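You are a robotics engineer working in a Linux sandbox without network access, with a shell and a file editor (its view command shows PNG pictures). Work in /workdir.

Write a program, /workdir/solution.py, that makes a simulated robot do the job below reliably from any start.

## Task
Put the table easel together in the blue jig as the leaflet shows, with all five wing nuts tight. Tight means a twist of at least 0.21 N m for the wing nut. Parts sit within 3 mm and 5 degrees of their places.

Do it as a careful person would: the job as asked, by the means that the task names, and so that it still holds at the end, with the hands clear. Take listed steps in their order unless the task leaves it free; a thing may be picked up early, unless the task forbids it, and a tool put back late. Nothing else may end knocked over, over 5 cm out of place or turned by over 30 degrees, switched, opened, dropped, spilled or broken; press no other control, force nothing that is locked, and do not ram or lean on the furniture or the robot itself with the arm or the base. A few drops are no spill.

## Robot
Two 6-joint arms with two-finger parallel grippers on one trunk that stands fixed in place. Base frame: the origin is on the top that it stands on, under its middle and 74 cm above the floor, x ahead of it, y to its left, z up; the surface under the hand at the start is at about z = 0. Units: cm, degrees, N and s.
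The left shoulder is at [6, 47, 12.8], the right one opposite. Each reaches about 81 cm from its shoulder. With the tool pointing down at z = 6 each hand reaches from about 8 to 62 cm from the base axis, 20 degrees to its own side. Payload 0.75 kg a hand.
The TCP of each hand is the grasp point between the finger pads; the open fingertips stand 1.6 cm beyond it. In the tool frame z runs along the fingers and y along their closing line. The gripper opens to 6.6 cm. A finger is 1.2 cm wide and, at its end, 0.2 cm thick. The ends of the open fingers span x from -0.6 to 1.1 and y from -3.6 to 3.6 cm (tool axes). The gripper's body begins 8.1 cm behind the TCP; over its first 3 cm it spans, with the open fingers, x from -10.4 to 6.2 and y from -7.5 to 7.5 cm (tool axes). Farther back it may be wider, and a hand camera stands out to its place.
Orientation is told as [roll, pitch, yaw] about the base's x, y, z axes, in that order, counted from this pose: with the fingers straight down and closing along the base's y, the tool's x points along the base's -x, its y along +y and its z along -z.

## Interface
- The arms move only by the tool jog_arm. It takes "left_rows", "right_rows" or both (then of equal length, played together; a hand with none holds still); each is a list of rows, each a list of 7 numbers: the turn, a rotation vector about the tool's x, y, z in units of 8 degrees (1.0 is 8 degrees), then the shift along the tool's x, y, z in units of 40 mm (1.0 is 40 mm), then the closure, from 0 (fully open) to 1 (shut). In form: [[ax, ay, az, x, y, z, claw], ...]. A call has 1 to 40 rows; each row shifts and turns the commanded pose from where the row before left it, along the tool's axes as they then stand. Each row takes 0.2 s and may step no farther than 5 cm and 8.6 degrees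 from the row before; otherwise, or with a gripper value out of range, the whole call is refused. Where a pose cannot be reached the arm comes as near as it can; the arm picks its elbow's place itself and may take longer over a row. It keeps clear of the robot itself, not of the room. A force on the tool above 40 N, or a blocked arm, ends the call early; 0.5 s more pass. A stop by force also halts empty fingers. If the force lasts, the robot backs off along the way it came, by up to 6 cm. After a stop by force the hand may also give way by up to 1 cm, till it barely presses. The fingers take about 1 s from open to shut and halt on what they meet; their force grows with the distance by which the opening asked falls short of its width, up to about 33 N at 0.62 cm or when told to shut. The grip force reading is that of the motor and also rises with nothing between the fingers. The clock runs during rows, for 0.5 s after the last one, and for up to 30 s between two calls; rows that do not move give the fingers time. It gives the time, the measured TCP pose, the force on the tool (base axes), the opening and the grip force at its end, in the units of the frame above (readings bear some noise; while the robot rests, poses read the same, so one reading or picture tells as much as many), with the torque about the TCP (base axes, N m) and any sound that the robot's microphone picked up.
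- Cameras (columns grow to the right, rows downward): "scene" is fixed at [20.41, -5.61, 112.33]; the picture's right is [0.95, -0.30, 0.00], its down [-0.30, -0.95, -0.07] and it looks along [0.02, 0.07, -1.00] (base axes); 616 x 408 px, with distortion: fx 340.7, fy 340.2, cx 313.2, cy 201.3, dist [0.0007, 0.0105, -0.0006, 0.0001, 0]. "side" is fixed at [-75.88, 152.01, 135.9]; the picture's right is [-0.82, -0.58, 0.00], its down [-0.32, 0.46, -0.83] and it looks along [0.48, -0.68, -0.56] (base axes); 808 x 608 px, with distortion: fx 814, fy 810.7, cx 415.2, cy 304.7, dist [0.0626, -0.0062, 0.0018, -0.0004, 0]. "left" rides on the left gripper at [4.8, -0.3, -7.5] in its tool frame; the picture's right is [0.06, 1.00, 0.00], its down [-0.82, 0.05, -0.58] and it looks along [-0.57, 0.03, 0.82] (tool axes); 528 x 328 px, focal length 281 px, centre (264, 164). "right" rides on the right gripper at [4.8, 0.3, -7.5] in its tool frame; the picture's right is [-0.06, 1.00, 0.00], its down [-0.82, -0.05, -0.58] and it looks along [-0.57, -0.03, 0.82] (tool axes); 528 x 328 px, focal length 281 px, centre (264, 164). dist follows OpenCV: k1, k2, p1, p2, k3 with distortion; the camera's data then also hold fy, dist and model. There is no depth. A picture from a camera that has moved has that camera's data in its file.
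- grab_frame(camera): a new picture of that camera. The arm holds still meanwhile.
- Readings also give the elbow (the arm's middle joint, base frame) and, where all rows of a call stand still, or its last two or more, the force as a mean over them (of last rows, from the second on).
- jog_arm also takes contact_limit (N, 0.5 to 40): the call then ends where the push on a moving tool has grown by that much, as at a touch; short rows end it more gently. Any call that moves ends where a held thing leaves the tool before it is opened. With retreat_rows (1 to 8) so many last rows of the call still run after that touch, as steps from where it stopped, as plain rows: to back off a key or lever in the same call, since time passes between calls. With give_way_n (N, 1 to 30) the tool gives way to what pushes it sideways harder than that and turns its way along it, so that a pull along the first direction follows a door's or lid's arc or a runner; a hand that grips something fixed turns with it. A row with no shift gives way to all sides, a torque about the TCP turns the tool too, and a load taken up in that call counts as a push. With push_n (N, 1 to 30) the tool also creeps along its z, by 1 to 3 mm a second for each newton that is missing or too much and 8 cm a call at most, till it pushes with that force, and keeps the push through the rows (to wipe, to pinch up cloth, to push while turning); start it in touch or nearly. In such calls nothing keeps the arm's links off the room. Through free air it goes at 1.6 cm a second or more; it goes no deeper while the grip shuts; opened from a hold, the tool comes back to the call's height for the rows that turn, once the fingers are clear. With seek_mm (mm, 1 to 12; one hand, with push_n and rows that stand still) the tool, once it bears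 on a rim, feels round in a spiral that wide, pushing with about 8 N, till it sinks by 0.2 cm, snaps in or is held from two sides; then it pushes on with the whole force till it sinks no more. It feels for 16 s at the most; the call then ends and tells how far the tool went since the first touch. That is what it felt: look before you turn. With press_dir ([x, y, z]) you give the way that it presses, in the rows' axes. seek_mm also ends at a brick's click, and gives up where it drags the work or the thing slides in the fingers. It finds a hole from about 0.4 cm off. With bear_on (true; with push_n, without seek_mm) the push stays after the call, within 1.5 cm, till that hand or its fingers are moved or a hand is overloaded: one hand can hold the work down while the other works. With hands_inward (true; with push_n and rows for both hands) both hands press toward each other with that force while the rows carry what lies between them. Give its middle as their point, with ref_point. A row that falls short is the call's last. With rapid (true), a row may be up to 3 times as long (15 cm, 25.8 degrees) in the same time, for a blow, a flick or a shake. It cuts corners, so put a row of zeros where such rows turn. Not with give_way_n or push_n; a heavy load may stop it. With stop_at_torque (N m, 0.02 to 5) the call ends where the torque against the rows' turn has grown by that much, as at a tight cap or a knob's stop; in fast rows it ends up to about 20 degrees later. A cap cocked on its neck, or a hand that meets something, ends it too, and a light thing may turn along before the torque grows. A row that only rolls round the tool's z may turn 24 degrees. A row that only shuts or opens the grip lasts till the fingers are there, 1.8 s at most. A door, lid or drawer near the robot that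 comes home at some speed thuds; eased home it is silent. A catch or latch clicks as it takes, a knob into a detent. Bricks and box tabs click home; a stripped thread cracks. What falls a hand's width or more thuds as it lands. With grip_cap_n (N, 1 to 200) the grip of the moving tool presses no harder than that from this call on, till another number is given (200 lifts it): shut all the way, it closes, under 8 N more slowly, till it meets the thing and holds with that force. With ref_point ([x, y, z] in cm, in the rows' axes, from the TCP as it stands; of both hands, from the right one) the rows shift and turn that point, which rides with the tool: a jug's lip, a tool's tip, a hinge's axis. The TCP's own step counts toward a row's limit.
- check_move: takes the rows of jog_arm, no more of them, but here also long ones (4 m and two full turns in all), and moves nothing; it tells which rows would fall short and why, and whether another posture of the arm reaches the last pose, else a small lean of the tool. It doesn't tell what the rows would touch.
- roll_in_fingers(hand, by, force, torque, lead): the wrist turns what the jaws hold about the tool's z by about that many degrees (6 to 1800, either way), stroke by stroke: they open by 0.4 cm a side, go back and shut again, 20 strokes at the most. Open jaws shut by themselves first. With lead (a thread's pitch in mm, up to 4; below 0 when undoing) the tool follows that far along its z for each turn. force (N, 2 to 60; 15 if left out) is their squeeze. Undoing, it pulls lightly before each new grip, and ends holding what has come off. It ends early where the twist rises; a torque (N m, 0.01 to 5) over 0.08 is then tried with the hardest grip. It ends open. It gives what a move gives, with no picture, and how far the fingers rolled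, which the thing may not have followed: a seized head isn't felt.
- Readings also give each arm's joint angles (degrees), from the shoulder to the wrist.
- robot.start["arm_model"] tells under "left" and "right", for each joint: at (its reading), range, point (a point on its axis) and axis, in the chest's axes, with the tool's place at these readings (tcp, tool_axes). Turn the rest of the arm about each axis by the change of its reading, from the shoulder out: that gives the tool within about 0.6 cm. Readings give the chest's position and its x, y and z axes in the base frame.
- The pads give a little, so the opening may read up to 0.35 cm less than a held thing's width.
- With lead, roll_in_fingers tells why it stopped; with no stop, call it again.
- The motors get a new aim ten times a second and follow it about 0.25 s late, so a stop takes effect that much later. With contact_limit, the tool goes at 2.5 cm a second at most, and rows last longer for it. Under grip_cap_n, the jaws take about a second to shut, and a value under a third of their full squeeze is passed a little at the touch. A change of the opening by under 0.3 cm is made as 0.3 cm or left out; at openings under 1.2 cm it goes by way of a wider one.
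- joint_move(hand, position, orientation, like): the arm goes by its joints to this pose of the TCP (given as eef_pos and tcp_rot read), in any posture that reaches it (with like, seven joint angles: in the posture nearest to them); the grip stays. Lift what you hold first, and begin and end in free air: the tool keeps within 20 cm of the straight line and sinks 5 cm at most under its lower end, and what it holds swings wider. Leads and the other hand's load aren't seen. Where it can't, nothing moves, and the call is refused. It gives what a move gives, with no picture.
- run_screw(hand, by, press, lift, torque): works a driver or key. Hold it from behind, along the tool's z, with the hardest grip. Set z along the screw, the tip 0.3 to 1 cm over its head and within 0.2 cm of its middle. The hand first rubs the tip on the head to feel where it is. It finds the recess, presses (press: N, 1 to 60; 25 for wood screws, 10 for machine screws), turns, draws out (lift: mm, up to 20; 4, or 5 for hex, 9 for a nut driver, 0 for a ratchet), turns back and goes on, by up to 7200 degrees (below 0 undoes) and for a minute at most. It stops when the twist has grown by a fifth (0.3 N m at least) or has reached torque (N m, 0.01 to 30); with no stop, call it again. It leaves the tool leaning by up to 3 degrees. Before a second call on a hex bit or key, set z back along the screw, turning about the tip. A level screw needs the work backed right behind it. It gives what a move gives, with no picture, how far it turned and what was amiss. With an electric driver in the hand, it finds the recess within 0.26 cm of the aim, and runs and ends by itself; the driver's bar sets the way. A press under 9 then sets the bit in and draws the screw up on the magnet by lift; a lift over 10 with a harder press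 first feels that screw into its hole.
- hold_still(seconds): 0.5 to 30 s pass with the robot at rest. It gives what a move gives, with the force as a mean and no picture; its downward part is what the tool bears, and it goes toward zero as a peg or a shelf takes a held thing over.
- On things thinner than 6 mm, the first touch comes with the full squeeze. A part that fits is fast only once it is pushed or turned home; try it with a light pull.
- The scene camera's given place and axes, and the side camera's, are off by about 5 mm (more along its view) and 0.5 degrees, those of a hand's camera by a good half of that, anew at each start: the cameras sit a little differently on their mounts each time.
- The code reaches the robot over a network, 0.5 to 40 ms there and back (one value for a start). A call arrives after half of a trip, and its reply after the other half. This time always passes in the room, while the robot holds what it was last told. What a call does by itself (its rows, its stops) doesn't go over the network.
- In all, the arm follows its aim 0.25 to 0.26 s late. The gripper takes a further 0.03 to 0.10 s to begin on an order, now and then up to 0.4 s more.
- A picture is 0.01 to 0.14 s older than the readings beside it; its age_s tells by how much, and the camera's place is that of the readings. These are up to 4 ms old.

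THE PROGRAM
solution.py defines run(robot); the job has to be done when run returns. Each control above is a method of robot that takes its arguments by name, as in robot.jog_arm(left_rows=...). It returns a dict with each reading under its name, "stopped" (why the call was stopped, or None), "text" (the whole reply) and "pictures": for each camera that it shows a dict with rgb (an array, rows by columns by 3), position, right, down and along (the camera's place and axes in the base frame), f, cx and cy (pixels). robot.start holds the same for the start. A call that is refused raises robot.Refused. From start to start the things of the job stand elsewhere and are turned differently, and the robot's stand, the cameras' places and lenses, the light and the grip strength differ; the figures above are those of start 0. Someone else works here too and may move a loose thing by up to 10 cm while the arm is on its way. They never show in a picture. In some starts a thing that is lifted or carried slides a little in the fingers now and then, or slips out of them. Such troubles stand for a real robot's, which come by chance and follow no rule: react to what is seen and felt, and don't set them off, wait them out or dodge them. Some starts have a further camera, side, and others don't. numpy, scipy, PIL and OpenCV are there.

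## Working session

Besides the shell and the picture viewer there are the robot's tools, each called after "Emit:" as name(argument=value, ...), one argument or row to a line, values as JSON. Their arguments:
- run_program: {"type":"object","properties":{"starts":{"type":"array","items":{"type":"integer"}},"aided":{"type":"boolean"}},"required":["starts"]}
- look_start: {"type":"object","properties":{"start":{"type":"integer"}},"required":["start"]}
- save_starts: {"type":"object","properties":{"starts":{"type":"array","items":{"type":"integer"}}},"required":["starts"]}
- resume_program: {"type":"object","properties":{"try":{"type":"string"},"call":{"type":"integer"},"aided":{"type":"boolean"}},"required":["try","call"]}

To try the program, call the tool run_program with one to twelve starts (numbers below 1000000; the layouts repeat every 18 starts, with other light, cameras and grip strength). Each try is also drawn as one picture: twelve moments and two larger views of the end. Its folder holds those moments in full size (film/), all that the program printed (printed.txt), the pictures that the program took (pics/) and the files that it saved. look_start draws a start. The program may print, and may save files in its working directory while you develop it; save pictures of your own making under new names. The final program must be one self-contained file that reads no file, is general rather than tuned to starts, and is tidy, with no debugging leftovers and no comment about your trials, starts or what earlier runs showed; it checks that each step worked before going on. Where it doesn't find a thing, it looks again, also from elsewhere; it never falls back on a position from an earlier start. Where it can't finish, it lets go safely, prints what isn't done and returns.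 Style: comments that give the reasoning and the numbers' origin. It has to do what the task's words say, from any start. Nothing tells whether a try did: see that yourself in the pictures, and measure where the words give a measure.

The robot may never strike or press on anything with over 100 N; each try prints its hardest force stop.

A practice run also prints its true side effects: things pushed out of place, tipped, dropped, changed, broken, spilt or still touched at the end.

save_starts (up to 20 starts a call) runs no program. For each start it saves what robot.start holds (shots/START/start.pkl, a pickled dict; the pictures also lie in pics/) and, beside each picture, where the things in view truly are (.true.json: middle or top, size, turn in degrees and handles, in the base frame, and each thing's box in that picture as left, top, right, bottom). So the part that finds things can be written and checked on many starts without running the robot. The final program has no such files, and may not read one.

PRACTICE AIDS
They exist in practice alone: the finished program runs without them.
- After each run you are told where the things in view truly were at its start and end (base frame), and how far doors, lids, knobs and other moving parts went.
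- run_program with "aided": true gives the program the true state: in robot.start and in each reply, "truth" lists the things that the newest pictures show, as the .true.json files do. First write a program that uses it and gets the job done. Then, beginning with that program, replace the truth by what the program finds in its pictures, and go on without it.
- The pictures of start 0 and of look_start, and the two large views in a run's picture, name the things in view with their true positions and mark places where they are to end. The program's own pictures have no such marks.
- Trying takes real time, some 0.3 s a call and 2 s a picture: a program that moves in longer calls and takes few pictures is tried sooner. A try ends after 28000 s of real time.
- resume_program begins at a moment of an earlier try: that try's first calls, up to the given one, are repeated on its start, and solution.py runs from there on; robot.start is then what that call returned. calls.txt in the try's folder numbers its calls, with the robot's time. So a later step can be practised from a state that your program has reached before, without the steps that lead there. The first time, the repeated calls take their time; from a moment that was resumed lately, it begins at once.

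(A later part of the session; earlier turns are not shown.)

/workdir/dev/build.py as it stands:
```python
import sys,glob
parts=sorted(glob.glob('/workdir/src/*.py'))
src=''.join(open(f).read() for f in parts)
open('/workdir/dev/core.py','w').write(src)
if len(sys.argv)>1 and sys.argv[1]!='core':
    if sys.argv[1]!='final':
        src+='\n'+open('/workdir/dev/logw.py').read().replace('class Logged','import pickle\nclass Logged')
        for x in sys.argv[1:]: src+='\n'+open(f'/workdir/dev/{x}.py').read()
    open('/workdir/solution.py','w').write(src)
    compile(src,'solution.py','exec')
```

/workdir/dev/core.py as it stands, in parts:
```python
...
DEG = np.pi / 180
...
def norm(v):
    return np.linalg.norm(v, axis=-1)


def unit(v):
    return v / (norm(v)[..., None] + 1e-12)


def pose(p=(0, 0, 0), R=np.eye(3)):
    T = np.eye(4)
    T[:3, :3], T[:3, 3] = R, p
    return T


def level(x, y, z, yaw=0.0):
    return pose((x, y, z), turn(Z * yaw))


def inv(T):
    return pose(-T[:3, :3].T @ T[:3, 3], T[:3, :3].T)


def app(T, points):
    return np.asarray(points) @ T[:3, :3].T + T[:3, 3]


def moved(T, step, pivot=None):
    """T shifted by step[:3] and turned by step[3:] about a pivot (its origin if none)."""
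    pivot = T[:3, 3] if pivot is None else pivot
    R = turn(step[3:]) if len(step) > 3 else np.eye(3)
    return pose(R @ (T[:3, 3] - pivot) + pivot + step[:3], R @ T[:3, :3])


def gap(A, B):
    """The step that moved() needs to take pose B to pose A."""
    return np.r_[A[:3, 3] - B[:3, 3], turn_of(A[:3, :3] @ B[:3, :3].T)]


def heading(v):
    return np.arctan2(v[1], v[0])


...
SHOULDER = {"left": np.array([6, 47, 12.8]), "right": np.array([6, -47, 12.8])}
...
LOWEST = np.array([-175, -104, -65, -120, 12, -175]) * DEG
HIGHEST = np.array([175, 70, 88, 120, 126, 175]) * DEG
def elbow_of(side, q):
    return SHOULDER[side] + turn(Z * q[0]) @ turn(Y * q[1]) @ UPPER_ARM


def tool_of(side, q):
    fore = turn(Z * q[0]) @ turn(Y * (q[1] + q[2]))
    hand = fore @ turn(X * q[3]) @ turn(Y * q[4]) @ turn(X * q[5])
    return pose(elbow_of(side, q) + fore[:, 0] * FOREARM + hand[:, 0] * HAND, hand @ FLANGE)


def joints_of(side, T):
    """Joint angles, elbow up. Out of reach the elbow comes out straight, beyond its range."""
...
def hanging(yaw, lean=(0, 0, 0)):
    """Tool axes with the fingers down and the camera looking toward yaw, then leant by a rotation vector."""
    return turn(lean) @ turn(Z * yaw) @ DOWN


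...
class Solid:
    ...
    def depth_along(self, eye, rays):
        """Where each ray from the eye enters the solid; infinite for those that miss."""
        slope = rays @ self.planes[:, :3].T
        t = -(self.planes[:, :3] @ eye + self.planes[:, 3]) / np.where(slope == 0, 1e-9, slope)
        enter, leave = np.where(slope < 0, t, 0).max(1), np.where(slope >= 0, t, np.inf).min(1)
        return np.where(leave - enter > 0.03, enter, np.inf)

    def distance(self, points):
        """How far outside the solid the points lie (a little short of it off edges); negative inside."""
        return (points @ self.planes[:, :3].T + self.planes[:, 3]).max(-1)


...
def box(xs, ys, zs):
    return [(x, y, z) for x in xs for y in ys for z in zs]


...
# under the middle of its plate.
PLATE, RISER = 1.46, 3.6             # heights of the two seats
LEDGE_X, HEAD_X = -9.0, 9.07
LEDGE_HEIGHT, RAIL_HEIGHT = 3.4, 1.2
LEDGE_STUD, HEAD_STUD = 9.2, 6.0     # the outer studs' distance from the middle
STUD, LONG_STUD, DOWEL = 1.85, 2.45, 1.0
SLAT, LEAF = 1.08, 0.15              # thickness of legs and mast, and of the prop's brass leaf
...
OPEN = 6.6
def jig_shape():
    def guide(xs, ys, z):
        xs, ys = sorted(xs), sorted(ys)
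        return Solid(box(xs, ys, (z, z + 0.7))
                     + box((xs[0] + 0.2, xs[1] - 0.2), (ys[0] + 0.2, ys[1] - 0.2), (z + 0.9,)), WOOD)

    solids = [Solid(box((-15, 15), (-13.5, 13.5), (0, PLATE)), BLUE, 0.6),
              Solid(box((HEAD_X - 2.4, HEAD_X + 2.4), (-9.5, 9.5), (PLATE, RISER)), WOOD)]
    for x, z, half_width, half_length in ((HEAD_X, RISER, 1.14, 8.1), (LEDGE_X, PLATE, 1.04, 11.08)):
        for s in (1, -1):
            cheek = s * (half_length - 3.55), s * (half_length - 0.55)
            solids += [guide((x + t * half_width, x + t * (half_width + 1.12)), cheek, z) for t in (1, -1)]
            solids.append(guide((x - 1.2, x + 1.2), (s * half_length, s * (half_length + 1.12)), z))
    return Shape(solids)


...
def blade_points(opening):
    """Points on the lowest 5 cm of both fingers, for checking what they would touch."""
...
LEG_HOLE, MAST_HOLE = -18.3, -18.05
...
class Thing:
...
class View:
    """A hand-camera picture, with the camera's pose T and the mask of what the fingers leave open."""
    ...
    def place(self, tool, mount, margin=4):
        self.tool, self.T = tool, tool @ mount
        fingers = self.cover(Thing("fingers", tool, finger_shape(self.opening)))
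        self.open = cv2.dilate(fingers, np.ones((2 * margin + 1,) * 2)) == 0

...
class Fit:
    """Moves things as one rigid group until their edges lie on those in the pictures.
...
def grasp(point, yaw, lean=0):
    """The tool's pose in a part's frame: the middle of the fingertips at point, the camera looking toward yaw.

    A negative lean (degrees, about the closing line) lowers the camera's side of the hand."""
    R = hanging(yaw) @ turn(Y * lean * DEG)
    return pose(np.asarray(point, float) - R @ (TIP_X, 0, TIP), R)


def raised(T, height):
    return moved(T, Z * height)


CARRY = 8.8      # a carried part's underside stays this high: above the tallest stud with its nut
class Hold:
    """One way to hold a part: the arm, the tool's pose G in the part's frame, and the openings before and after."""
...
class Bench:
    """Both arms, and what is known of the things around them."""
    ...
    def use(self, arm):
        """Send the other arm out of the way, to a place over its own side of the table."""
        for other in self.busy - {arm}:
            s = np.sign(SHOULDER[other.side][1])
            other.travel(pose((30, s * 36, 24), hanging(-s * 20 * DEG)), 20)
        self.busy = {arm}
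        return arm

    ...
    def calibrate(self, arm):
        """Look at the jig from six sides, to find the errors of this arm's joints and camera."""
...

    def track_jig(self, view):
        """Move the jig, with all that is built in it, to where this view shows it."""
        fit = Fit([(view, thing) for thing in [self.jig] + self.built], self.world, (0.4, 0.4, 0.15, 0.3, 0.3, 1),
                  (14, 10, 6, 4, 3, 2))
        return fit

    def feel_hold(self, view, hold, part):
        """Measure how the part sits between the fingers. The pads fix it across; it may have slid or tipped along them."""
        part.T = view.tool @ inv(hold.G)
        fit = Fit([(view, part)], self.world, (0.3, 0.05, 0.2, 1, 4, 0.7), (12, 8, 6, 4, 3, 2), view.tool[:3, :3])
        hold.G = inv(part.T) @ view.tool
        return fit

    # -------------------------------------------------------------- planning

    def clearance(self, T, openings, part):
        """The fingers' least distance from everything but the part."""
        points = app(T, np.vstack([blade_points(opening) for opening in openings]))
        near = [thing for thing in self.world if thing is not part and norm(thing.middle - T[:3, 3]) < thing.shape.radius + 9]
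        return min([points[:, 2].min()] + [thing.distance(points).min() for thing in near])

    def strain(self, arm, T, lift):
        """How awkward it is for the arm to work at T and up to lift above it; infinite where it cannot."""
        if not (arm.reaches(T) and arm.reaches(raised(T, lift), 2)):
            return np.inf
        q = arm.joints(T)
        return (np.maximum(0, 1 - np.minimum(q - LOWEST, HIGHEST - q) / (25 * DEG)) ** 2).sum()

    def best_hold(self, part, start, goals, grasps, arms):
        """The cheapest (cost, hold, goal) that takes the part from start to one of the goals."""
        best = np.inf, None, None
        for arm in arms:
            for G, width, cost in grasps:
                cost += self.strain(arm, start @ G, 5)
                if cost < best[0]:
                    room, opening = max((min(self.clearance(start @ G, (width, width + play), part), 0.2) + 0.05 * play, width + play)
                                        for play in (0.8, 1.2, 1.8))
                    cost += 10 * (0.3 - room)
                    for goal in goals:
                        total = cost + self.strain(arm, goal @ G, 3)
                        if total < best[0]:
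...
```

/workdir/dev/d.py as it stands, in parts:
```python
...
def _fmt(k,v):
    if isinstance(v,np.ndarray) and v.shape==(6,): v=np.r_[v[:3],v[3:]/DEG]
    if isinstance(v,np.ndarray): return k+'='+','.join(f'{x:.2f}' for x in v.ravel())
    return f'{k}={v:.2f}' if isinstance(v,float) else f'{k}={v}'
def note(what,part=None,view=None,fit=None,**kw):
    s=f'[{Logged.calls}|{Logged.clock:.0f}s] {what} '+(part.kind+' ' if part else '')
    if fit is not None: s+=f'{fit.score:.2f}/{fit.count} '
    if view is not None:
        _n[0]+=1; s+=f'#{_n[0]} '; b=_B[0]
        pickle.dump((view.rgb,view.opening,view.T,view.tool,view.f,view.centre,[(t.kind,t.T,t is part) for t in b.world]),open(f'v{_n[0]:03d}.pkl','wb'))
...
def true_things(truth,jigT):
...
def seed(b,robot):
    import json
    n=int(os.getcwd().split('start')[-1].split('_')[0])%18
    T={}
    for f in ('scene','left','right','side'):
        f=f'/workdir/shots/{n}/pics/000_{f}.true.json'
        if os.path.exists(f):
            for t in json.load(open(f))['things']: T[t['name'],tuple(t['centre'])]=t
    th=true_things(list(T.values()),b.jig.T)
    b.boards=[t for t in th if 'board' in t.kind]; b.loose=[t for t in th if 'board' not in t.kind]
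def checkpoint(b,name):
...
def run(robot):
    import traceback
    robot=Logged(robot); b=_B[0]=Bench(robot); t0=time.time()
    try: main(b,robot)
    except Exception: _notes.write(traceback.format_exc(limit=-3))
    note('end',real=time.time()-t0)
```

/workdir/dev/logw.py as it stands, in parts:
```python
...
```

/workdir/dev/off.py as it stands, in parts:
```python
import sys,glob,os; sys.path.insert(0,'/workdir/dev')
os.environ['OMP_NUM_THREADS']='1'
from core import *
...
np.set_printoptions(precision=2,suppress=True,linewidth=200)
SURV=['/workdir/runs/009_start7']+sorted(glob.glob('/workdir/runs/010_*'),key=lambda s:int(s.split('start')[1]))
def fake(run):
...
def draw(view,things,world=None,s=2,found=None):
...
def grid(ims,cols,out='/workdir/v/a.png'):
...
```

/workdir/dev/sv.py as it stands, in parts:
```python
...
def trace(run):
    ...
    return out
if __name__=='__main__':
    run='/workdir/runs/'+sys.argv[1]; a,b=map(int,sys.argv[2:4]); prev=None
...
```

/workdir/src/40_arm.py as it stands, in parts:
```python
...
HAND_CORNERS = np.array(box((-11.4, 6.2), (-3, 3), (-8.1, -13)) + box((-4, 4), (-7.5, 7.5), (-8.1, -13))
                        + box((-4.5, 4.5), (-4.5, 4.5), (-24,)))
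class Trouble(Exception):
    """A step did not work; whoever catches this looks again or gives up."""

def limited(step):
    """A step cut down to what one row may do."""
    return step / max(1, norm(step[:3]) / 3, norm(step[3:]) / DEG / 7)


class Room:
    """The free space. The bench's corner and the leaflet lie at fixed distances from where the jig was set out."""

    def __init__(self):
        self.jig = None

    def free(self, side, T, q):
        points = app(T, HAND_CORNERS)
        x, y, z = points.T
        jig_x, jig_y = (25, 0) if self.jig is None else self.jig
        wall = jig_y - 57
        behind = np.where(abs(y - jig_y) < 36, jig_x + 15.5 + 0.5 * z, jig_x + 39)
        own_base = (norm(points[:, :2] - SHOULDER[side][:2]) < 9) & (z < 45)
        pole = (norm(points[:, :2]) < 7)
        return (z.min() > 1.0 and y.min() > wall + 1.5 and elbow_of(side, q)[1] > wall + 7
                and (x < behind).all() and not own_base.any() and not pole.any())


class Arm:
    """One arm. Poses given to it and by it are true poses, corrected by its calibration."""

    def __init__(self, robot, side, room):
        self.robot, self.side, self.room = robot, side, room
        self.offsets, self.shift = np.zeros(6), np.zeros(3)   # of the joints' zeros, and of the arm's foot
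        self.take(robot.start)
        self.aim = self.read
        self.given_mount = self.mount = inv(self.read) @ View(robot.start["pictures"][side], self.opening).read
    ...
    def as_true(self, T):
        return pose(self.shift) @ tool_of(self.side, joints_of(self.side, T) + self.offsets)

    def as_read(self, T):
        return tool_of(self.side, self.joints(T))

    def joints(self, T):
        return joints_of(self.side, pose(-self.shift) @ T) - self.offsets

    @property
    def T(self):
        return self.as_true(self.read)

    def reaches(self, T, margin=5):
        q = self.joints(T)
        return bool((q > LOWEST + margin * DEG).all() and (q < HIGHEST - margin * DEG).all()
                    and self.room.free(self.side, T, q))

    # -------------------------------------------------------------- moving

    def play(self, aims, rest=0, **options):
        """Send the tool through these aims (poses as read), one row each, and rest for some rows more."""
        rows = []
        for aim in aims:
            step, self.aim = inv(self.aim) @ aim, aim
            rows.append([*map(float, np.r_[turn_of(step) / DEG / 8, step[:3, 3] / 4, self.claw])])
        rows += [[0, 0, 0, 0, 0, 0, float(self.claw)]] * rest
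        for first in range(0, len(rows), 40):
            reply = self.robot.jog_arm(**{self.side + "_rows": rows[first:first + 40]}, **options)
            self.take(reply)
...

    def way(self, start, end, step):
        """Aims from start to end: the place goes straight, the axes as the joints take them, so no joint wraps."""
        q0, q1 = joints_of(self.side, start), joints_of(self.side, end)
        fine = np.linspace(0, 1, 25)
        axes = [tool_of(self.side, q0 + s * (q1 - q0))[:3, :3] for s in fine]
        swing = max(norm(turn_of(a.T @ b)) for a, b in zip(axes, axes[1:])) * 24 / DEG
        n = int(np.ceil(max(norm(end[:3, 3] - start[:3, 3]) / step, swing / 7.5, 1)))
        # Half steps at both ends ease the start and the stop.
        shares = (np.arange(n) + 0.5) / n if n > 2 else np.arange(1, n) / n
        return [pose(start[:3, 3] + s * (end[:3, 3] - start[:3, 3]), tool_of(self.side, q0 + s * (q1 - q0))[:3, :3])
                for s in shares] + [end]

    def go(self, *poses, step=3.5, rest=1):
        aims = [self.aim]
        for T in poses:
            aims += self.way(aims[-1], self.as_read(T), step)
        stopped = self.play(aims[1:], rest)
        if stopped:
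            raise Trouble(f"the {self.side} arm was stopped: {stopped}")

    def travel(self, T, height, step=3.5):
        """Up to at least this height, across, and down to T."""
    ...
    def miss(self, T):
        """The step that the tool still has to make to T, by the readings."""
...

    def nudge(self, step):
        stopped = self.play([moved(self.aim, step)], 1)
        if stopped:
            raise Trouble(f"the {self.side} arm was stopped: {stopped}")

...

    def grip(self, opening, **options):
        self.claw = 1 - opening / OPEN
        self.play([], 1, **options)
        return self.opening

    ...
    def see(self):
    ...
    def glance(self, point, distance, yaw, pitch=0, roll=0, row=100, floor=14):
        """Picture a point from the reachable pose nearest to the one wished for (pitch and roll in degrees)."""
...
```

```bash
cd /workdir && cat > dev/vw.py <<'E'
"""vw.py cols scale run:n[,n..][@x0,y0,x1,y1] ...   overlays of noted views (n- = no dots)"""
from off import *
def load(run,n):
    d=glob.glob(f'/workdir/runs/{run}*')[0] if '_' not in run else '/workdir/runs/'+run.replace('_','_start')
    rgb,op,T,tool,f,c,W=pickle.load(open(f'{d}/v{int(n):03d}.pkl','rb'))
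    v=View(dict(rgb=rgb,f=f,cx=c[0]+.5,cy=c[1]+.5,position=T[:3,3],right=T[:3,0],down=T[:3,1],along=T[:3,2]),op); v.place(tool,inv(tool)@T)
    Ws=[Thing(k,P) for k,P,_ in W]; part=[t for t,w in zip(Ws,W) if w[2]]
    return v,Ws,part[0] if part else None
if __name__=='__main__':
    cols,s=int(sys.argv[1]),float(sys.argv[2]); ims=[]
    for a in sys.argv[3:]:
        a,_,box_=a.partition('@'); run,ns=a.split(':')
        for n in ns.split(','):
            v,W,p=load(run,n.rstrip('-')); im=draw(v,[] if n[-1]=='-' else W,W,s)
            if box_: x0,y0,x1,y1=(int(float(x)*s) for x in box_.split(',')); im=im[y0:y1,x0:x1].copy()
            cv2.putText(im,run+':'+n,(3,12),0,.45,(0,255,255)); ims.append(im)
    grid(ims,cols)
E
python dev/vw.py 3 1 011_2:1,5,6,7,11,12
```

```text
(no output)
```

View /workdir/v/a.png

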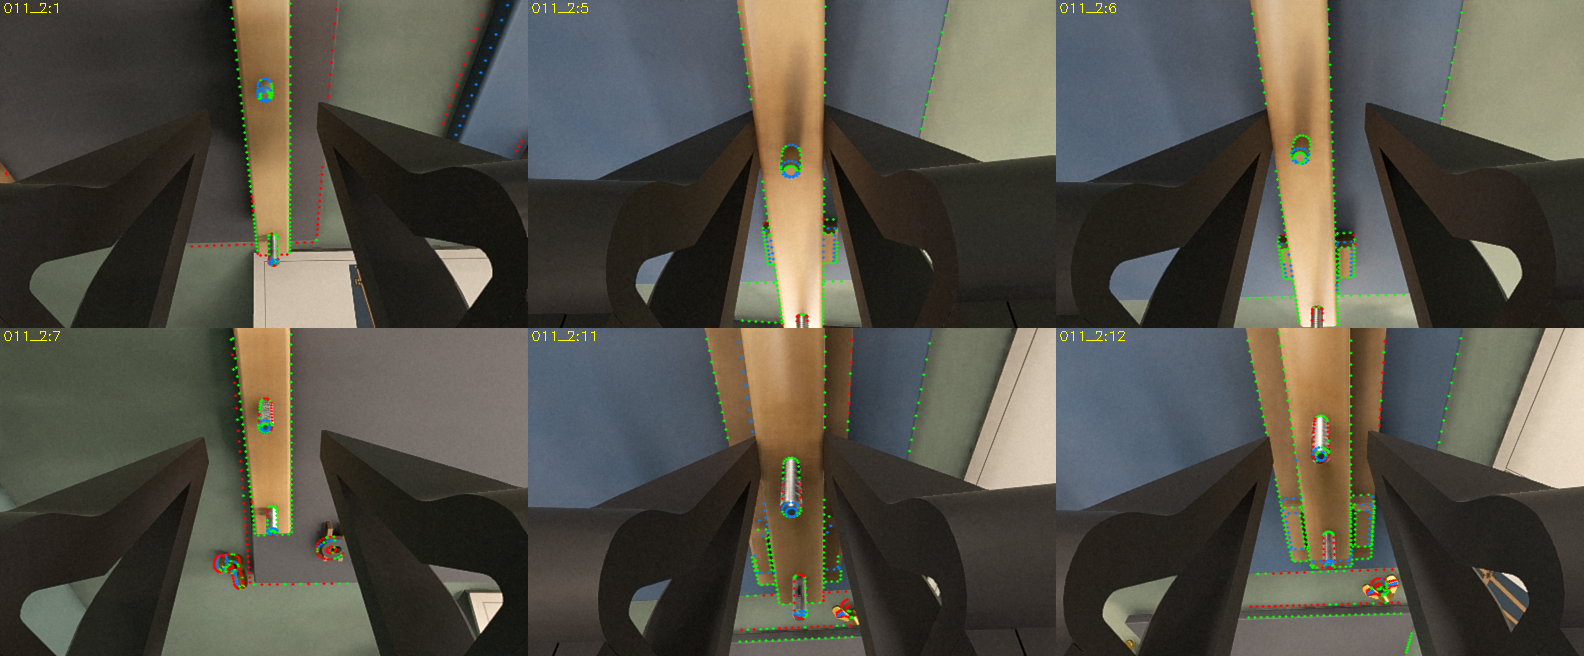

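```bash
cd /workdir && cat > dev/e2.py <<'E'
def dz(v,t): return v*max(0,1-t/(norm(v)+1e-9))
def appr(a,T,var):
    D=[]; last=None
    for k in range(45):
        e=a.miss(T); ahead=-e[2]; D.append(np.r_[ahead,e[:2],e[5]/DEG])
        if ahead<-0.3: break
        e[2]=0; fw=max(0.2,0.3*(ahead-.3))
        if var==0: step=0.6*e
        if var>=1:
            r=unit((T[:3,3]-SHOULDER[a.side])*(1,1,0)); t=np.cross(Z,r)
            step=np.r_[dz(r*(e[:3]@r),.02)+dz(t*(e[:3]@t),.025),dz(e[3:5],.5*DEG),dz(e[5:],.08*DEG)]*(0.8 if ahead>1 else 0.6)
        if var==2 and ahead<0.5: step*=0
        if var==3: fw=max(0.12,0.25*(ahead-.5)); step*=1 if ahead>1 else .7
        step[2]=-fw
        a.nudge(limited(step))
    D=np.array(D); m=(abs(D[:,0])<.25); m[np.argmin(abs(D[:,0]))]=True
    return len(D),np.sqrt((D[m,1:3]**2).sum(1).mean()),np.sqrt((D[m,3]**2).mean())
def main(b,robot):
    n=int(os.getcwd().split('start')[-1]); rng=np.random.default_rng(n)
    a=b.use(b.right); R=[]
    for x,y,yaw in ((21,-8,0),(24,0,0),(38,-5,60),(39,-2,30),(30,-30,90),(42,-12,30),(22,6,10),(35,-10,-90)):
        row=[]
        for var in range(4):
            T=pose((x,y,14),hanging(yaw*DEG))
            a.go(moved(T,np.r_[rng.normal(0,3,2),5,0,0,rng.normal(0,.3)]),raised(T,3))
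            row+=appr(a,T,var)
        R.append(row); note('t',r=np.array(row))
    note('rms',r=np.sqrt((np.array(R)**2).mean(0)))
E
python dev/build.py d e2
```

```text
(no output)
```

Emit:
run_program(
  starts=[11,9],
  aided=true,
)

```text
start 11: the program ran to its end; ended at 423 s after 404 calls; force stops 0; side effects: none; picture: runs/013_start11/film.png
truly, at the start (base frame, cm): picture ledge middle [33.1, -23.4, 3.8], turned 1.0 degrees; head rail middle [36.3, -27.0, 3.0], turned 1.0 degrees; easel leg middle [31.9, 37.0, 1.7], turned -90.0 degrees; easel leg middle [31.9, 31.4, 1.7], turned -90.0 degrees; easel mast middle [32.1, 25.8, 1.7], turned -90.0 degrees; hinged prop middle [42.0, 20.2, 1.5], turned -90.0 degrees; thick washer middle [42.3, -37.2, 2.1], turned -89.0 degrees; wing nut middle [17.5, -35.7, 0.9], turned 86.0 degrees; wing nut middle [26.5, -37.6, 1.6], turned 159.0 degrees; wing nut middle [33.2, -37.1, 1.6], turned 129.0 degrees; wing nut middle [36.3, -41.9, 1.6], turned 68.0 degrees; wing nut middle [40.2, -31.5, 1.6], turned 85.0 degrees; easel jig middle [30.5, -1.6, 2.4], turned -90.0 degrees; prop leg middle [29.8, 20.2, 1.6], turned to 0.0 degrees (shut 0.0, open 30.0); easel leaflet middle [60.5, -6.1, 13.3], turned -91.0 degrees; rail board middle [33.2, -31.4, 1.0], turned -89.0 degrees
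truly, at the end (base frame, cm): picture ledge middle [33.1, -23.4, 3.8], turned 1.0 degrees; head rail middle [36.3, -27.0, 3.0], turned 1.0 degrees; easel leg middle [31.9, 37.0, 1.7], turned -90.0 degrees; easel leg middle [31.9, 31.4, 1.7], turned -90.0 degrees; easel mast middle [32.1, 25.8, 1.7], turned -90.0 degrees; hinged prop middle [42.0, 20.2, 1.5], turned -90.0 degrees; thick washer middle [42.3, -37.2, 2.1], turned -89.0 degrees; wing nut middle [17.5, -35.7, 0.9], turned 86.0 degrees; wing nut middle [26.5, -37.6, 1.6], turned 159.0 degrees; wing nut middle [33.2, -37.1, 1.6], turned 129.0 degrees; wing nut middle [36.3, -41.9, 1.6], turned 68.0 degrees; wing nut middle [40.2, -31.5, 1.6], turned 85.0 degrees; easel jig middle [30.5, -1.6, 2.4], turned -90.0 degrees; leg board middle [32.0, 28.6, 0.6], turned -90.0 degrees; rail board middle [33.2, -31.4, 1.0], turned -89.0 degrees; easel leaflet middle [60.5, -6.1, 13.3], turned -91.0 degrees
truly, parts that move: prop leg turns from 0 (shut) to 30 (open) degrees: 0 at the start, 0 to 0 on the way, 0 at the end

start 9: the program ran to its end; ended at 475 s after 449 calls; force stops 0; side effects: none; picture: runs/013_start9/film.png
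truly, at the start (base frame, cm): picture ledge middle [20.0, -27.7, 3.8], turned 157.0 degrees; head rail middle [28.0, -36.3, 3.0], turned 0.0 degrees; easel leg middle [26.1, 36.7, 1.7], turned -92.0 degrees; easel leg middle [25.9, 31.1, 1.7], turned -92.0 degrees; easel mast middle [25.8, 25.5, 1.7], turned -92.0 degrees; hinged prop middle [38.6, 19.2, 1.5], turned 98.0 degrees; thick washer middle [37.0, -45.1, 2.1], turned -90.0 degrees; wing nut middle [16.2, -35.8, 1.6], turned 94.0 degrees; wing nut middle [33.5, -41.7, 1.6], turned 63.0 degrees; wing nut middle [31.6, -48.1, 1.6], turned -110.0 degrees; wing nut middle [24.0, -42.2, 1.6], turned -119.0 degrees; wing nut middle [39.0, -40.7, 1.6], turned 126.0 degrees; easel jig middle [25.5, -6.6, 2.4], turned -90.0 degrees; easel leaflet middle [55.1, -7.4, 13.3], turned -93.0 degrees; rail board middle [28.0, -39.1, 1.0], turned -90.0 degrees; leg board middle [25.8, 28.3, 0.6], turned -92.0 degrees
truly, at the end (base frame, cm): picture ledge middle [20.0, -27.7, 3.8], turned 157.0 degrees; head rail middle [28.0, -36.3, 3.0], turned 0.0 degrees; easel leg middle [26.1, 36.7, 1.7], turned -92.0 degrees; easel leg middle [25.9, 31.1, 1.7], turned -92.0 degrees; easel mast middle [25.8, 25.5, 1.7], turned -92.0 degrees; hinged prop middle [38.6, 19.2, 1.5], turned 98.0 degrees; thick washer middle [37.0, -45.1, 2.1], turned -90.0 degrees; wing nut middle [16.2, -35.8, 1.6], turned 94.0 degrees; wing nut middle [33.5, -41.7, 1.6], turned 63.0 degrees; wing nut middle [31.6, -48.1, 1.6], turned -110.0 degrees; wing nut middle [24.0, -42.2, 1.6], turned -119.0 degrees; wing nut middle [39.0, -40.7, 1.6], turned 126.0 degrees; easel jig middle [25.5, -6.6, 2.4], turned -90.0 degrees; easel leaflet middle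 [55.1, -7.4, 13.3], turned -93.0 degrees; leg board middle [25.8, 28.3, 0.6], turned -92.0 degrees; rail board middle [28.0, -39.1, 1.0], turned -90.0 degrees
truly, parts that move: prop leg turns from 0 (shut) to 30 (open) degrees: -0 at the start, -0 to -0 on the way, -0 at the end
```

```bash
cd /workdir && cat runs/013_start*/notes.txt
```

```text
[67|71s] t r=15.00,0.10,0.06,13.00,0.08,0.06,14.00,0.13,0.09,24.00,0.06,0.10
[118|122s] t r=11.00,0.06,0.16,12.00,0.06,0.00,11.00,0.09,0.10,17.00,0.05,0.18
[160|165s] t r=6.00,0.06,0.20,6.00,0.07,0.20,12.00,0.10,0.10,18.00,0.07,0.20
[187|194s] t r=6.00,0.06,0.12,6.00,0.12,0.19,7.00,0.09,0.23,8.00,0.12,0.18
[244|254s] t r=12.00,0.11,0.00,13.00,0.05,0.10,13.00,0.04,0.10,19.00,0.05,0.10
[304|315s] t r=17.00,0.12,0.16,13.00,0.05,0.17,12.00,0.09,0.20,18.00,0.09,0.10
[348|363s] t r=12.00,0.10,0.10,9.00,0.08,0.10,8.00,0.07,0.30,15.00,0.06,0.10
[404|423s] t r=11.00,0.09,0.00,12.00,0.07,0.10,12.00,0.11,0.10,21.00,0.04,0.28
[404|423s] rms r=11.81,0.09,0.12,10.89,0.07,0.13,11.35,0.09,0.17,18.04,0.07,0.17
[404|423s] end real=507.02
[59|64s] t r=12.00,0.04,0.00,15.00,0.14,0.10,14.00,0.12,0.20,17.00,0.05,0.20
[114|122s] t r=17.00,0.09,0.00,11.00,0.10,0.10,10.00,0.09,0.00,17.00,0.06,0.09
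[149|162s] t r=7.00,0.06,0.10,10.00,0.06,0.00,10.00,0.05,0.00,8.00,0.14,0.10
[185|201s] t r=6.00,0.21,0.47,9.00,0.08,0.10,6.00,0.16,0.01,15.00,0.02,0.00
[243|262s] t r=13.00,0.08,0.10,13.00,0.08,0.33,13.00,0.08,0.10,19.00,0.10,0.15
[321|341s] t r=17.00,0.15,0.20,16.00,0.05,0.00,15.00,0.08,0.20,30.00,0.07,0.10
[382|404s] t r=14.00,0.10,0.10,12.00,0.04,0.10,12.00,0.07,0.20,23.00,0.06,0.08
[449|475s] t r=15.00,0.05,0.17,16.00,0.09,0.20,14.00,0.08,0.10,22.00,0.07,0.00
[449|475s] rms r=13.21,0.11,0.20,13.00,0.09,0.15,12.07,0.10,0.13,19.81,0.08,0.11
[449|475s] end real=567.60
```

```bash
cd /workdir && cat > dev/t10.py <<'E'
from sv import *
for run in ('013_start11','013_start9'):
    E=[e for e in trace('/workdir/runs/'+run) if e['s']=='right']; seg=[]; k=0
    for p,e in zip(E,E[1:]+[None]):
        if e is None or len(e['rows'])>2:
            if seg and k%4==0: print(' '.join(f'{b:.2f}/{c:.0f}' for a,b,c in seg))
            k+=bool(seg); seg=[]
        else: seg.append((p['aim'][2,3]-e['aim'][2,3],p['read'][2,3]-e['read'][2,3],e['F'][2]))
E
python dev/t10.py
```

```text
0.73/2 0.27/1 0.20/1 0.26/-1 0.17/2 0.18/1 0.05/2 0.06/2 0.01/1 0.12/0 0.27/1 0.12/1 0.06/3 0.31/4
1.53/2 0.35/2 0.22/3 -0.01/2 0.18/2 0.24/3 0.21/3 0.18/0 -0.03/1 0.12/2
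0.73/4 0.70/4 1.42/3 0.35/3 0.40/2
0.61/2 2.10/2 0.21/4 0.05/4 0.37/4
0.76/4 0.60/5 0.59/4 0.33/4 0.17/3 0.17/4 0.30/3 0.08/4 0.17/3 0.30/4 0.12/3
0.53/3 0.20/2 0.17/2 0.29/2 0.18/2 0.22/2 -0.02/-0 -0.02/-2 0.18/2 -0.02/-3 0.00/2 0.00/-1 0.10/-3 0.01/4 0.16/0 0.17/2
0.10/4 0.02/-2 0.41/-1 0.21/4 0.04/2 -0.01/-0 -0.12/-2 0.41/2 0.01/4 0.25/3 0.41/4
0.75/4 0.45/4 0.46/3 0.33/5 0.34/2 0.43/-0 0.02/2 0.46/3 0.04/3 0.21/1
0.81/5 0.49/5 0.36/4 0.41/5 0.16/5 0.44/5 0.10/2 0.21/5 0.19/4 0.17/3 0.23/4
0.41/3 0.24/3 0.09/3 -0.02/4 0.37/0 0.00/2 0.08/3 0.07/4 0.00/4 0.12/4 0.01/1 0.01/2 0.21/-2 0.02/2 0.21/2 0.25/4
1.05/5 0.89/5 0.61/3 0.19/4 0.22/4 0.11/3
1.11/3 2.95/-5 -0.19/5 0.25/3 0.22/4
0.70/4 0.78/5 0.75/5 0.49/4 0.24/4 0.29/4 0.04/5 0.14/5 0.30/5 0.15/5 0.28/4 0.29/5
0.65/3 0.67/3 0.05/2 0.28/4 0.25/4 0.13/3 0.46/3 0.17/3 -0.01/-2 0.01/-1 -0.01/-2 -0.03/1 0.12/0 0.07/4 0.22/4 0.19/2
2.57/-1 1.71/-6 0.16/5 0.40/6 0.31/6 0.01/5 0.23/5 -0.04/-4 0.11/4 0.04/3 0.05/-3 0.05/5 0.61/5
1.44/2 0.64/4 0.86/3 0.16/4 0.26/1 0.48/4 0.19/3 0.24/4 0.21/5 0.34/5 0.35/4 0.10/4 0.16/4 0.06/5
```

```bash
cd /workdir && python - <<'E'
s=open('src/20_shapes.py').read()
s=s.replace("PLATE, RISER = 1.46, 3.6 ","PLATE, RISER = 1.6, 3.8  ").replace("(-13.5, 13.5), (0, PLATE))","(-13.5, 13.5), (0.15, PLATE))")
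s=s.replace('''    def distance(self, points):
        own = app(inv(self.T), points)
        return np.min([solid.distance(own) for solid in self.shape.solids], 0)''','''    @property
    def corners(self):
        return app(self.T, self.shape.corners)

    def distance(self, points):
        own = app(inv(self.T), points)
        return np.min([solid.distance(own) for solid in self.shape.solids], 0)

    def height_over(self, points):
        """The height of its top over each point of the table; 0 where it does not cover the point."""
        eye = app(inv(self.T), Z * 1e4)
        rays = app(inv(self.T), points * (1, 1, 0)) - eye
        return np.maximum(0, 1e4 - np.min([solid.depth_along(eye, rays / 1e4) for solid in self.shape.solids], 0))''')
open('src/20_shapes.py','w').write(s)

s=open('src/40_arm.py').read()
a=s.index('    def nudge('); b=s.index('    def grip(')
s=s[:a]+'''    def nudge(self, step, rows=1):
        """Make a small step from where the tool is. The aim moves by the same joint angles, so it keeps its lead."""
        q, aim = joints_of(self.side, self.read), joints_of(self.side, self.aim)
        self.follow([tool_of(self.side, aim + joints_of(self.side, moved(self.read, step * (k + 1) / rows)) - q)
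                     for k in range(rows)])

    def withdraw(self, distance):
        self.nudge(Z * distance, int(np.ceil(distance / 0.7)))

    def correction(self, T):
        """The sideways and turning step toward T, less what is too small for the sticking joints to follow."""
        miss = self.miss(T)
        out = unit((T[:3, 3] - SHOULDER[self.side]) * (1, 1, 0))
        along = out * (miss[:3] @ out)
        parts = (along, 0.02), (miss[:3] * (1, 1, 0) - along, 0.025), (miss[3:5], 0.5 * DEG), (miss[5:], 0.08 * DEG)
        along, across, tip, swing = (part * max(0, 1 - slack / (norm(part) + 1e-9)) for part, slack in parts)
        step = np.r_[along + across, tip, swing]
        return step / max(1, norm(step[:3]) / 1.5, norm(step[3:]) / DEG / 5)

    def sink(self, T, meet=0.0, within=0.1, press=4):
        """Come down onto T, steering until the height meet above it. Gives how far above T the tool ends.

        The soft joints rest millimetres off their aim, but keep that lead while
        they go on one way; so the steps shrink toward the meeting and never go
        back. A touch is told by the upward force passing that of friction by press."""
        friction, waits, behind = 4.0, 0, 0
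        for _ in range(70):
            miss = self.miss(T)
            height = -miss[2]
            if height < 0.05 or behind > 1.8 or (behind > 0.2 and self.force[2] > friction + press):
                break
            step = self.correction(T) * (0.8 if height > meet + 1 else 0.55 if height > meet - 0.1 else 0)
            down = max(0.14, 0.27 * (height - meet - 0.3)) if height > meet - 0.3 else min(0.25, height + 0.05)
            if 0 < height - meet < 0.5 and norm(miss[:2]) > within and waits < 4:
                down, waits = 0.03, waits + 1
            self.nudge(step - np.r_[0, 0, down, 0, 0, 0])
            gone = height + self.miss(T)[2]
            behind = max(0, behind + 0.8 * down - gone)
            if gone > 0.6 * down and height > meet + 0.4:
                friction = max(friction, self.force[2])
        return -self.miss(T)[2]

'''+s[b:]
a=s.index('def limited('); b=s.index('class Room:'); s=s[:a]+s[b:]
s=s.replace('''        stopped = self.play(aims[1:], rest)
        if stopped:
            raise Trouble(f"the {self.side} arm was stopped: {stopped}")
''','''        self.follow(aims[1:])
''').replace("def go(self, *poses, step=3.5, rest=1):","def go(self, *poses, step=3.5):")
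s=s.replace('''    def way(self,''','''    def follow(self, aims):
        stopped = self.play(aims, 1)
        if stopped:
            raise Trouble(f"the {self.side} arm was stopped: {stopped}")

    def way(self,''')
a=s.index('    def free('); b=s.index('class Arm:')
s=s[:a]+'''    def holds(self, points):
        """Whether the points are clear of the table, the walls, the leaflet, the arms' feet and the camera's pole."""
        x, y, z = points.T
        jig_x, jig_y = self.jig
        behind = np.where(abs(y - jig_y) < 36, jig_x + 15.5 + 0.5 * z, jig_x + 39)
        feet = (np.hypot(x - 6, abs(y) - 47) < 9) & (z < 45)
        return bool(((z > 1) & (y > jig_y - 55.5) & (x < behind) & ~feet & (np.hypot(x, y) > 7)).all())

    def free(self, side, T, q):
        return self.holds(app(T, HAND_CORNERS)) and elbow_of(side, q)[1] > self.jig[1] - 50


'''+s[b:]
s=s.replace("        self.jig = None\n\n    def holds","        self.jig = np.array([25.0, 0])     # the tightest case, until the jig has been seen\n\n    def holds")
open('src/40_arm.py','w').write(s)

s=open('src/50_job.py').read()
a=s.index('    def track_jig(')
s=s[:a]+'''    def track_jig(self, view):
        """Move the jig, with all that is built in it, to where this view shows it."""
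        group = [self.jig] + self.built
        before = [thing.T for thing in group]
        # Calibration puts the camera within about a millimetre; only if that fails is the jig taken to have slid.
        for doubt, radii in (((0.12, 0.12, 0.08, 0.1, 0.1, 0.25), (8, 6, 4, 3, 2, 2)),
                             ((1, 1, 0.1, 0.1, 0.1, 3), (24, 20, 14, 10, 6, 4, 3, 2))):
            fit = Fit([(view, thing) for thing in group], self.world, doubt, radii)
            if fit.score > 0.55:
                return fit
            for thing, T in zip(group, before):
                thing.T = T
        return fit

    def feel_hold(self, view, hold, part):
        """Measure how the part sits between the fingers. The pads fix it across; it may have slid or tipped along them."""
        part.T = view.tool @ inv(hold.G)
        fit = Fit([(view, part)], self.world, (0.3, 0.05, 0.15, 0.7, 2, 0.7), (12, 8, 6, 4, 3, 2), view.tool[:3, :3])
        hold.G = inv(part.T) @ view.tool
        return fit

    # -------------------------------------------------------------- planning

    def near(self, point, reach, part):
        return [thing for thing in self.world if thing is not part and norm(thing.middle - point) < thing.shape.radius + reach]

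    def clearance(self, T, openings, part):
        """The fingers' least distance from everything but the part."""
        points = app(T, np.vstack([blade_points(opening) for opening in openings]))
        return min([points[:, 2].min()] + [thing.distance(points).min() for thing in self.near(T[:3, 3], 7, part)])

    def strain(self, arm, T, lift):
        """How awkward it is for the arm to work at T and up to lift above it; infinite where it cannot."""
        if not (arm.reaches(T) and arm.reaches(raised(T, lift), 2)):
            return np.inf
        q = arm.joints(T)
        return 2 * (np.maximum(0, 1 - np.minimum(q - LOWEST, HIGHEST - q) / (25 * DEG)) ** 2).sum()

    def holds(self, part, start, grasps, arms):
        """The ways to take the part at start, each with its cost."""
        ways = []
        for G, width, cost in grasps:
            strains = [(self.strain(arm, start @ G, 5), arm) for arm in arms]
            if min(strain for strain, _ in strains) < np.inf:
                room, opening = max((min(self.clearance(start @ G, (width, width + play), part), 0.2) + 0.05 * play, width + play)
                                    for play in (0.8, 1.2, 1.8))
                ways += [(cost + strain + 10 * (0.3 - room), Hold(arm, G, width, opening))
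                         for strain, arm in strains if strain < np.inf]
        return sorted(ways, key=lambda way: way[0])

    def best_move(self, ways, goals):
        """The cheapest (cost, hold, goal) of these ways to hold a part and these places to bring it to."""
        best = np.inf, None, None
        for cost, hold in ways:
            for goal in goals if cost < best[0] else ():
                total = cost + self.strain(hold.arm, goal @ hold.G, 4)
                if total < best[0]:
                    best = total, hold, goal
        return best

    def resting_pose(self, part, x, y, yaw, margin=1.5):
        """The part lying level with its middle at (x, y), if that spot bears it on both sides and has nothing in the way."""
        low, high = part.shape.corners.min(0), part.shape.corners.max(0)
        T = level(x, y, 0, yaw) @ pose(-part.shape.middle * (1, 1, 0))
        own = np.array(box(np.arange(low[0] - margin, high[0] + margin, 0.4), np.linspace(low[1] - margin, high[1] + margin, 9), (0,)))
        points = app(T, own)
        heights = np.max([np.zeros(len(own))] + [thing.height_over(points) for thing in self.near(np.array([x, y, 0]), part.shape.radius + 3, part)], 0)
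        bearing = own[heights > heights.max() - 0.15] - part.shape.middle
        spread = np.minimum(0.25 * (high - low), 3)[:2]
        if (bearing[:, :2].min(0) < -spread).all() and (bearing[:, :2].max(0) > spread).all() and self.room.holds(points + Z * 1.1):
            return raised(T, heights.max())
        return None

    # -------------------------------------------------------------- taking and setting down

    def pick(self, hold, part):
        arm = self.use(hold.arm)
        arm.claw = 1 - hold.opening / OPEN
        arm.travel(raised(part.T @ hold.G, 4.5), CARRY + 3)
        view = arm.see()
        before = part.T
        fit = Fit([(view, part)], self.world, (0.5, 0.5, 0.15, 1, 1, 2), (20, 14, 10, 6, 4, 3, 2, 2))
        note("pick", part, view, fit, moved=gap(part.T, before))
        T = part.T @ hold.G
        short = arm.sink(T, 0.5, 0.2)
        arm.grip(0)
        note("gripped", short=short, opening=arm.opening, miss=arm.miss(T))
        # The pads turn the part square to themselves and take it to the middle; the rest stays as it was.
        slip = gap(inv(T) @ arm.T, np.eye(4))
        hold.G = hold.G @ moved(np.eye(4), slip * (1, 0, 1, 0, 1, 0))
        arm.withdraw(3)

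    def carry(self, hold, part, goal):
        """Bring the held part to goal, low over everything else, turning it where there is room."""
        arm = hold.arm
        here, there = arm.as_true(arm.aim), goal @ hold.G
        corners = app(inv(hold.G), part.shape.corners)
        height = CARRY + max(T[2, 3] - app(T, corners)[:, 2].min() for T in (here, there))
        start, end = (raised(T, max(0, height - T[2, 3])) for T in (here, there))
        yard = np.r_[self.room.jig[0] - 3, np.sign(SHOULDER[arm.side][1]) * 18, height]
        for route in ([start, end], [start, pose(yard, start[:3, :3]), pose(yard, end[:3, :3]), end]):
            aims = [arm.as_read(T) for T in route]
            swept = [arm.as_true(T) for a, b in zip(aims[1:], aims) for T in arm.way(b, a, 3)]
            if all(self.room.holds(app(T, corners)) for T in swept):
                break
        arm.go(*route, there, step=2.5)

    def set_down(self, hold, part, seat, depth):
        """Lower the held part into its seat; seat() gives its pose there, and depth how far it sinks once it meets."""
        arm = hold.arm
        self.carry(hold, part, raised(seat(), depth + 3))
        for attempt in range(6):
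            for height in (depth + 0.9, -0.15):
                view = arm.see()
                G = hold.G
                fit = self.feel_hold(view, hold, part)
                note("held", part, view, fit, G=gap(inv(hold.G), inv(G)))
                J = self.jig.T
                fit = self.track_jig(view)
                note("jig", None, view, fit, moved=gap(self.jig.T, J), off=gap(seat(), part.T))
                T = seat() @ hold.G
                short = height + arm.sink(raised(T, height), max(0, depth - height), 0.09 if height < 0 else 0.3)
            note("lowered", short=short, miss=arm.miss(T), force=arm.force)
            if short < 0.45:
                break
            arm.withdraw(depth + 3.5 - short)
        arm.grip(hold.width + 1.2)
        part.T = seat()
        arm.withdraw(4)

    def move(self, hold, part, goal):
        """Lay a loose part somewhere else."""
        self.pick(hold, part)
        self.carry(hold, part, raised(goal, 2))
        short = hold.arm.sink(raised(goal, -0.2) @ hold.G, 0.2, 0.3)
        hold.arm.grip(hold.width + 1.2)
        part.T = raised(hold.arm.T @ inv(hold.G), 0.2 - short)
        note("laid", short=short)
        hold.arm.withdraw(3)


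# ------------------------------------------------------------------ the job

WIDTH = {"ledge": 2.0, "head rail": 2.2, "leg": 2.0, "mast": 2.2, "prop": 1.88}


def grasps_across(part, places, yaws, leans):
    """Grasps across a rail or slat as (pose, width, cost); the first place and an upright hand are best."""
    tip = 1.9 if part.kind == "ledge" else 0.25
    return [(grasp((x, 0, tip + 0.008 * abs(lean)), yaw, lean), WIDTH[part.kind], 0.1 * abs(x - places[0]) + (lean / 40) ** 2)
            for x in places for yaw in yaws for lean in leans]


class Job(Bench):
    def part(self, kind, among):
        return next(thing for thing in among if thing.kind == kind)

    def stud(self, kind, side):
        """The foot of a rail's peg: side is 1 for the left one, 0 for the middle one and -1 for the right one."""
        rail = self.part(kind, self.built)
        spacing, height = (LEDGE_STUD, LEDGE_HEIGHT) if kind == "ledge" else (HEAD_STUD, RAIL_HEIGHT)
        return app(rail.T, (side * spacing * np.sign(rail.T[:3, 0] @ self.jig.T[:3, 1]), 0, height))

    def slat_seat(self, side, lift=0):
        head, foot = self.stud("head rail", side), self.stud("ledge", side)
        return raised(level(*head, heading(head - foot)), lift)

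    def bring_in_reach(self, part, grasps, goals):
        """Lay the part where one hand can take it on to its seat; the other hand may do that."""
        middle = part.shape.middle[0]
        ways = self.holds(part, part.T, grasps_across(part, middle + np.array([0, -3, 3, -6, 6, -9]), (0, np.pi), (0, -15, 15, -30)), self.arms)
        best = np.inf, None, None
        for x, y in ((0, 0), (-19, 0), (-21, 0), (0, 25), (0, 35)):
            for yaw in (90, -90) if y == 0 else (0, 90, 180, -90):
                spot = self.resting_pose(part, *app(self.jig.T, (x, y, 0))[:2], heading(self.jig.T[:3, 0]) + yaw * DEG)
                if spot is not None:
                    cost, hold, _ = self.best_move(ways, [spot])
                    if cost < best[0]:
                        cost += self.best_move(self.holds(part, spot, grasps, self.arms), goals)[0]
                        if cost < best[0]:
                            best = cost, hold, spot
        note("stage", part, cost=best[0], at=app(inv(self.jig.T) @ best[2], part.shape.middle), arm=best[1].arm.side)
        self.move(best[1], part, best[2])

    def build(self, part, grasps, goals, depth):
        """Take a part to one of the goals, and count it as built."""
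        for _ in range(2):
            cost, hold, goal = self.best_move(self.holds(part, part.T, grasps, self.arms), goals)
            if cost < 4:
                break
            self.bring_in_reach(part, grasps, goals)
        note("plan", part, cost=cost, at=hold.G[:3, 3], z=hold.G[:3, 2], open=hold.opening, arm=hold.arm.side)
        own = inv(self.jig.T) @ goal
        self.pick(hold, part)
        self.set_down(hold, part, lambda: self.jig.T @ own, depth)
        self.loose.remove(part)
        self.built.append(part)
        self.inspect(hold.arm, part, own)

    def inspect(self, arm, part, own):
        """Measure a part just built against the jig, from two sides."""
        arm.claw = 0
        views = []
        for x in (-0.3, 0.3):
            point = app(part.T, part.shape.middle + X * x * 2 * part.shape.radius)
            views.append(arm.glance(point, 20, arm.bearing(point) + x * 2, 10, row=80))
        self.built.remove(part)
        self.loose.append(part)
        for view in views:
            J = self.jig.T
            fit = self.track_jig(view)
            view.T, view.tool = J @ inv(self.jig.T) @ view.T, J @ inv(self.jig.T) @ view.tool
            back = J @ inv(self.jig.T)
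            for thing in [self.jig] + self.built:
                thing.T = back @ thing.T
            note("jig", None, view, fit, moved=gap(inv(back) @ J, J))
        fit = Fit([(view, part) for view in views], self.world, (0.2, 0.2, 0.3, 1, 2, 1), (10, 6, 4, 3, 2, 2))
        note("placed", part, None, fit, off=gap(part.T, self.jig.T @ own))
        self.loose.remove(part)
        self.built.append(part)

    def rails(self):
        for kind, x, z in (("ledge", LEDGE_X, PLATE), ("head rail", HEAD_X, RISER)):
            part = self.part(kind, self.loose)
            grasps = [g for yaw, s in ((0, 1), (np.pi, -1))
                      for g in grasps_across(part, s * np.array([1.0, -0.5, 2.5]), (yaw,), (0, -10, 10, -20, 20, -30))]
            self.build(part, grasps, [self.jig.T @ level(x, 0, z, s * 90 * DEG) for s in (1, -1)], 0.9)

    def slat(self, kind, side):
        part = min((thing for thing in self.loose if thing.kind == kind), key=lambda thing: thing.middle[1])
        places = {"leg": LEG_HOLE + np.array([2.5, 1.5, 4]), "mast": MAST_HOLE + np.array([2.5, 1.5, 4]), "prop": (-10, -12, -8, -14)}[kind]
        lift = SLAT if kind == "prop" else 0
        depth = (LONG_STUD if side == 0 else STUD) - lift
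        self.build(part, grasps_across(part, places, (0,), (0, -10, 10, -20)), [self.slat_seat(side, lift)], depth)
'''
open('src/50_job.py','w').write(s)
s=open('dev/d.py').read().replace('Bench(robot)','Job(robot)'); open('dev/d.py','w').write(s)
E
cat > dev/e1.py <<'E'
def main(b,robot):
    b.calibrate(b.right); b.calibrate(b.left); seed(b,robot)
    b.rails(); checkpoint(b,'rails')
    b.slat('leg',-1); b.slat('leg',1); checkpoint(b,'legs'); b.slat('mast',0); b.slat('prop',0); checkpoint(b,'slats')
    b.use(None)
E
cat > dev/dry.py <<'E'
"""offline planning check with true layouts"""
import os,sys,json,pickle,time
os.environ['OMP_NUM_THREADS']='1'; os.chdir('/tmp')
exec(open('/workdir/dev/core.py').read()); exec(open('/workdir/dev/logw.py').read()); exec(open('/workdir/dev/d.py').read())
def note(what,part=None,view=None,fit=None,**kw): print('  ',what,part.kind if part else '',' '.join(_fmt(k,v) for k,v in kw.items()))
def make(n):
    class Rb: start=pickle.load(open(f'/workdir/shots/{n}/start.pkl','rb'))
    b=Job(Rb); T={}
    for f in ('scene','left','right','side'):
        f=f'/workdir/shots/{n}/pics/000_{f}.true.json'
        if os.path.exists(f):
            for t in json.load(open(f))['things']: T[t['name'],tuple(t['centre'])]=t
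    j=[t for t in T.values() if t['name']=='easel jig'][0]; b.jig=Thing('jig',level(*j['centre'][:2],0)); b.room.jig=b.jig.T[:2,3]
    th=true_things(list(T.values()),b.jig.T); b.boards=[t for t in th if 'board' in t.kind]; b.loose=[t for t in th if 'board' not in t.kind]
    return b
if __name__=='__main__':
  def note(what,part=None,view=None,fit=None,**kw): print(f"{what[0]}:{part.kind[:4]} {kw['arm'][0]}{kw['cost']:.1f}"+(f"@{kw['at'][0]:.0f},{kw['at'][1]:.0f},{kw['at'][2]:.0f}" if what=='stage' else ''),end='  ')
  for n in range(18):
    b=make(n); t0=time.time(); print(n,end=' ')
    b.pick=lambda h,p:None; b.inspect=lambda *a:None
    def sd(h,p,seat,d): p.T=seat()
    def mv(h,p,g): p.T=g
    b.set_down=sd; b.move=mv
    try:
        b.rails(); b.slat('leg',-1); b.slat('leg',1); b.slat('mast',0); b.slat('prop',0)
    except Exception as e: print(repr(e),end='')
    print(f'{time.time()-t0:.0f}s')
E
python dev/build.py d e1 && python dev/dry.py
```

```text
0 p:ledg r0.1  p:head r0.1  s:leg l0.2@-0,0,2  p:leg r0.1  p:leg l0.1  p:mast l0.1  p:prop l0.1  0s
1 p:ledg r0.1  p:head r0.1  s:leg l0.2@-0,0,2  p:leg r0.1  p:leg l0.1  p:mast l0.1  p:prop l0.1  0s
2 p:ledg r0.1  p:head r0.1  s:leg l0.3@-21,0,1  p:leg r0.1  p:leg l0.1  p:mast l0.4  p:prop l0.9  0s
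3 p:ledg r0.1  p:head r0.1  s:leg l0.3@-21,0,1  p:leg r0.1  p:leg l0.1  p:mast l0.4  p:prop l0.9  0s
4 p:ledg r0.1  p:head r0.2  s:leg l0.2@-19,0,1  p:leg r0.1  p:leg l0.3  p:mast l0.1  s:prop l0.4@-0,0,7  p:prop r0.1  1s
5 p:ledg r0.1  p:head r0.3  s:leg l0.2@-0,0,2  p:leg r0.1  p:leg l0.1  p:mast l0.1  p:prop l0.1  0s
6 p:ledg r0.1  p:head r0.1  s:leg l0.2@-0,0,2  p:leg r0.1  p:leg l0.1  p:mast l0.1  p:prop l0.1  0sTraceback (most recent call last):
  File "/workdir/dev/dry.py", line 19, in <module>
    b=make(n); t0=time.time(); print(n,end=' ')
  File "/workdir/dev/dry.py", line 13, in make
    j=[t for t in T.values() if t['name']=='easel jig'][0]; b.jig=Thing('jig',level(*j['centre'][:2],0)); b.room.jig=b.jig.T[:2,3]
      ~~~~~~~~~~~~~~~~~~~~~~~~~~~~~~~~~~~~~~~~~~~~~~~~~^^^
IndexError: list index out of range
```

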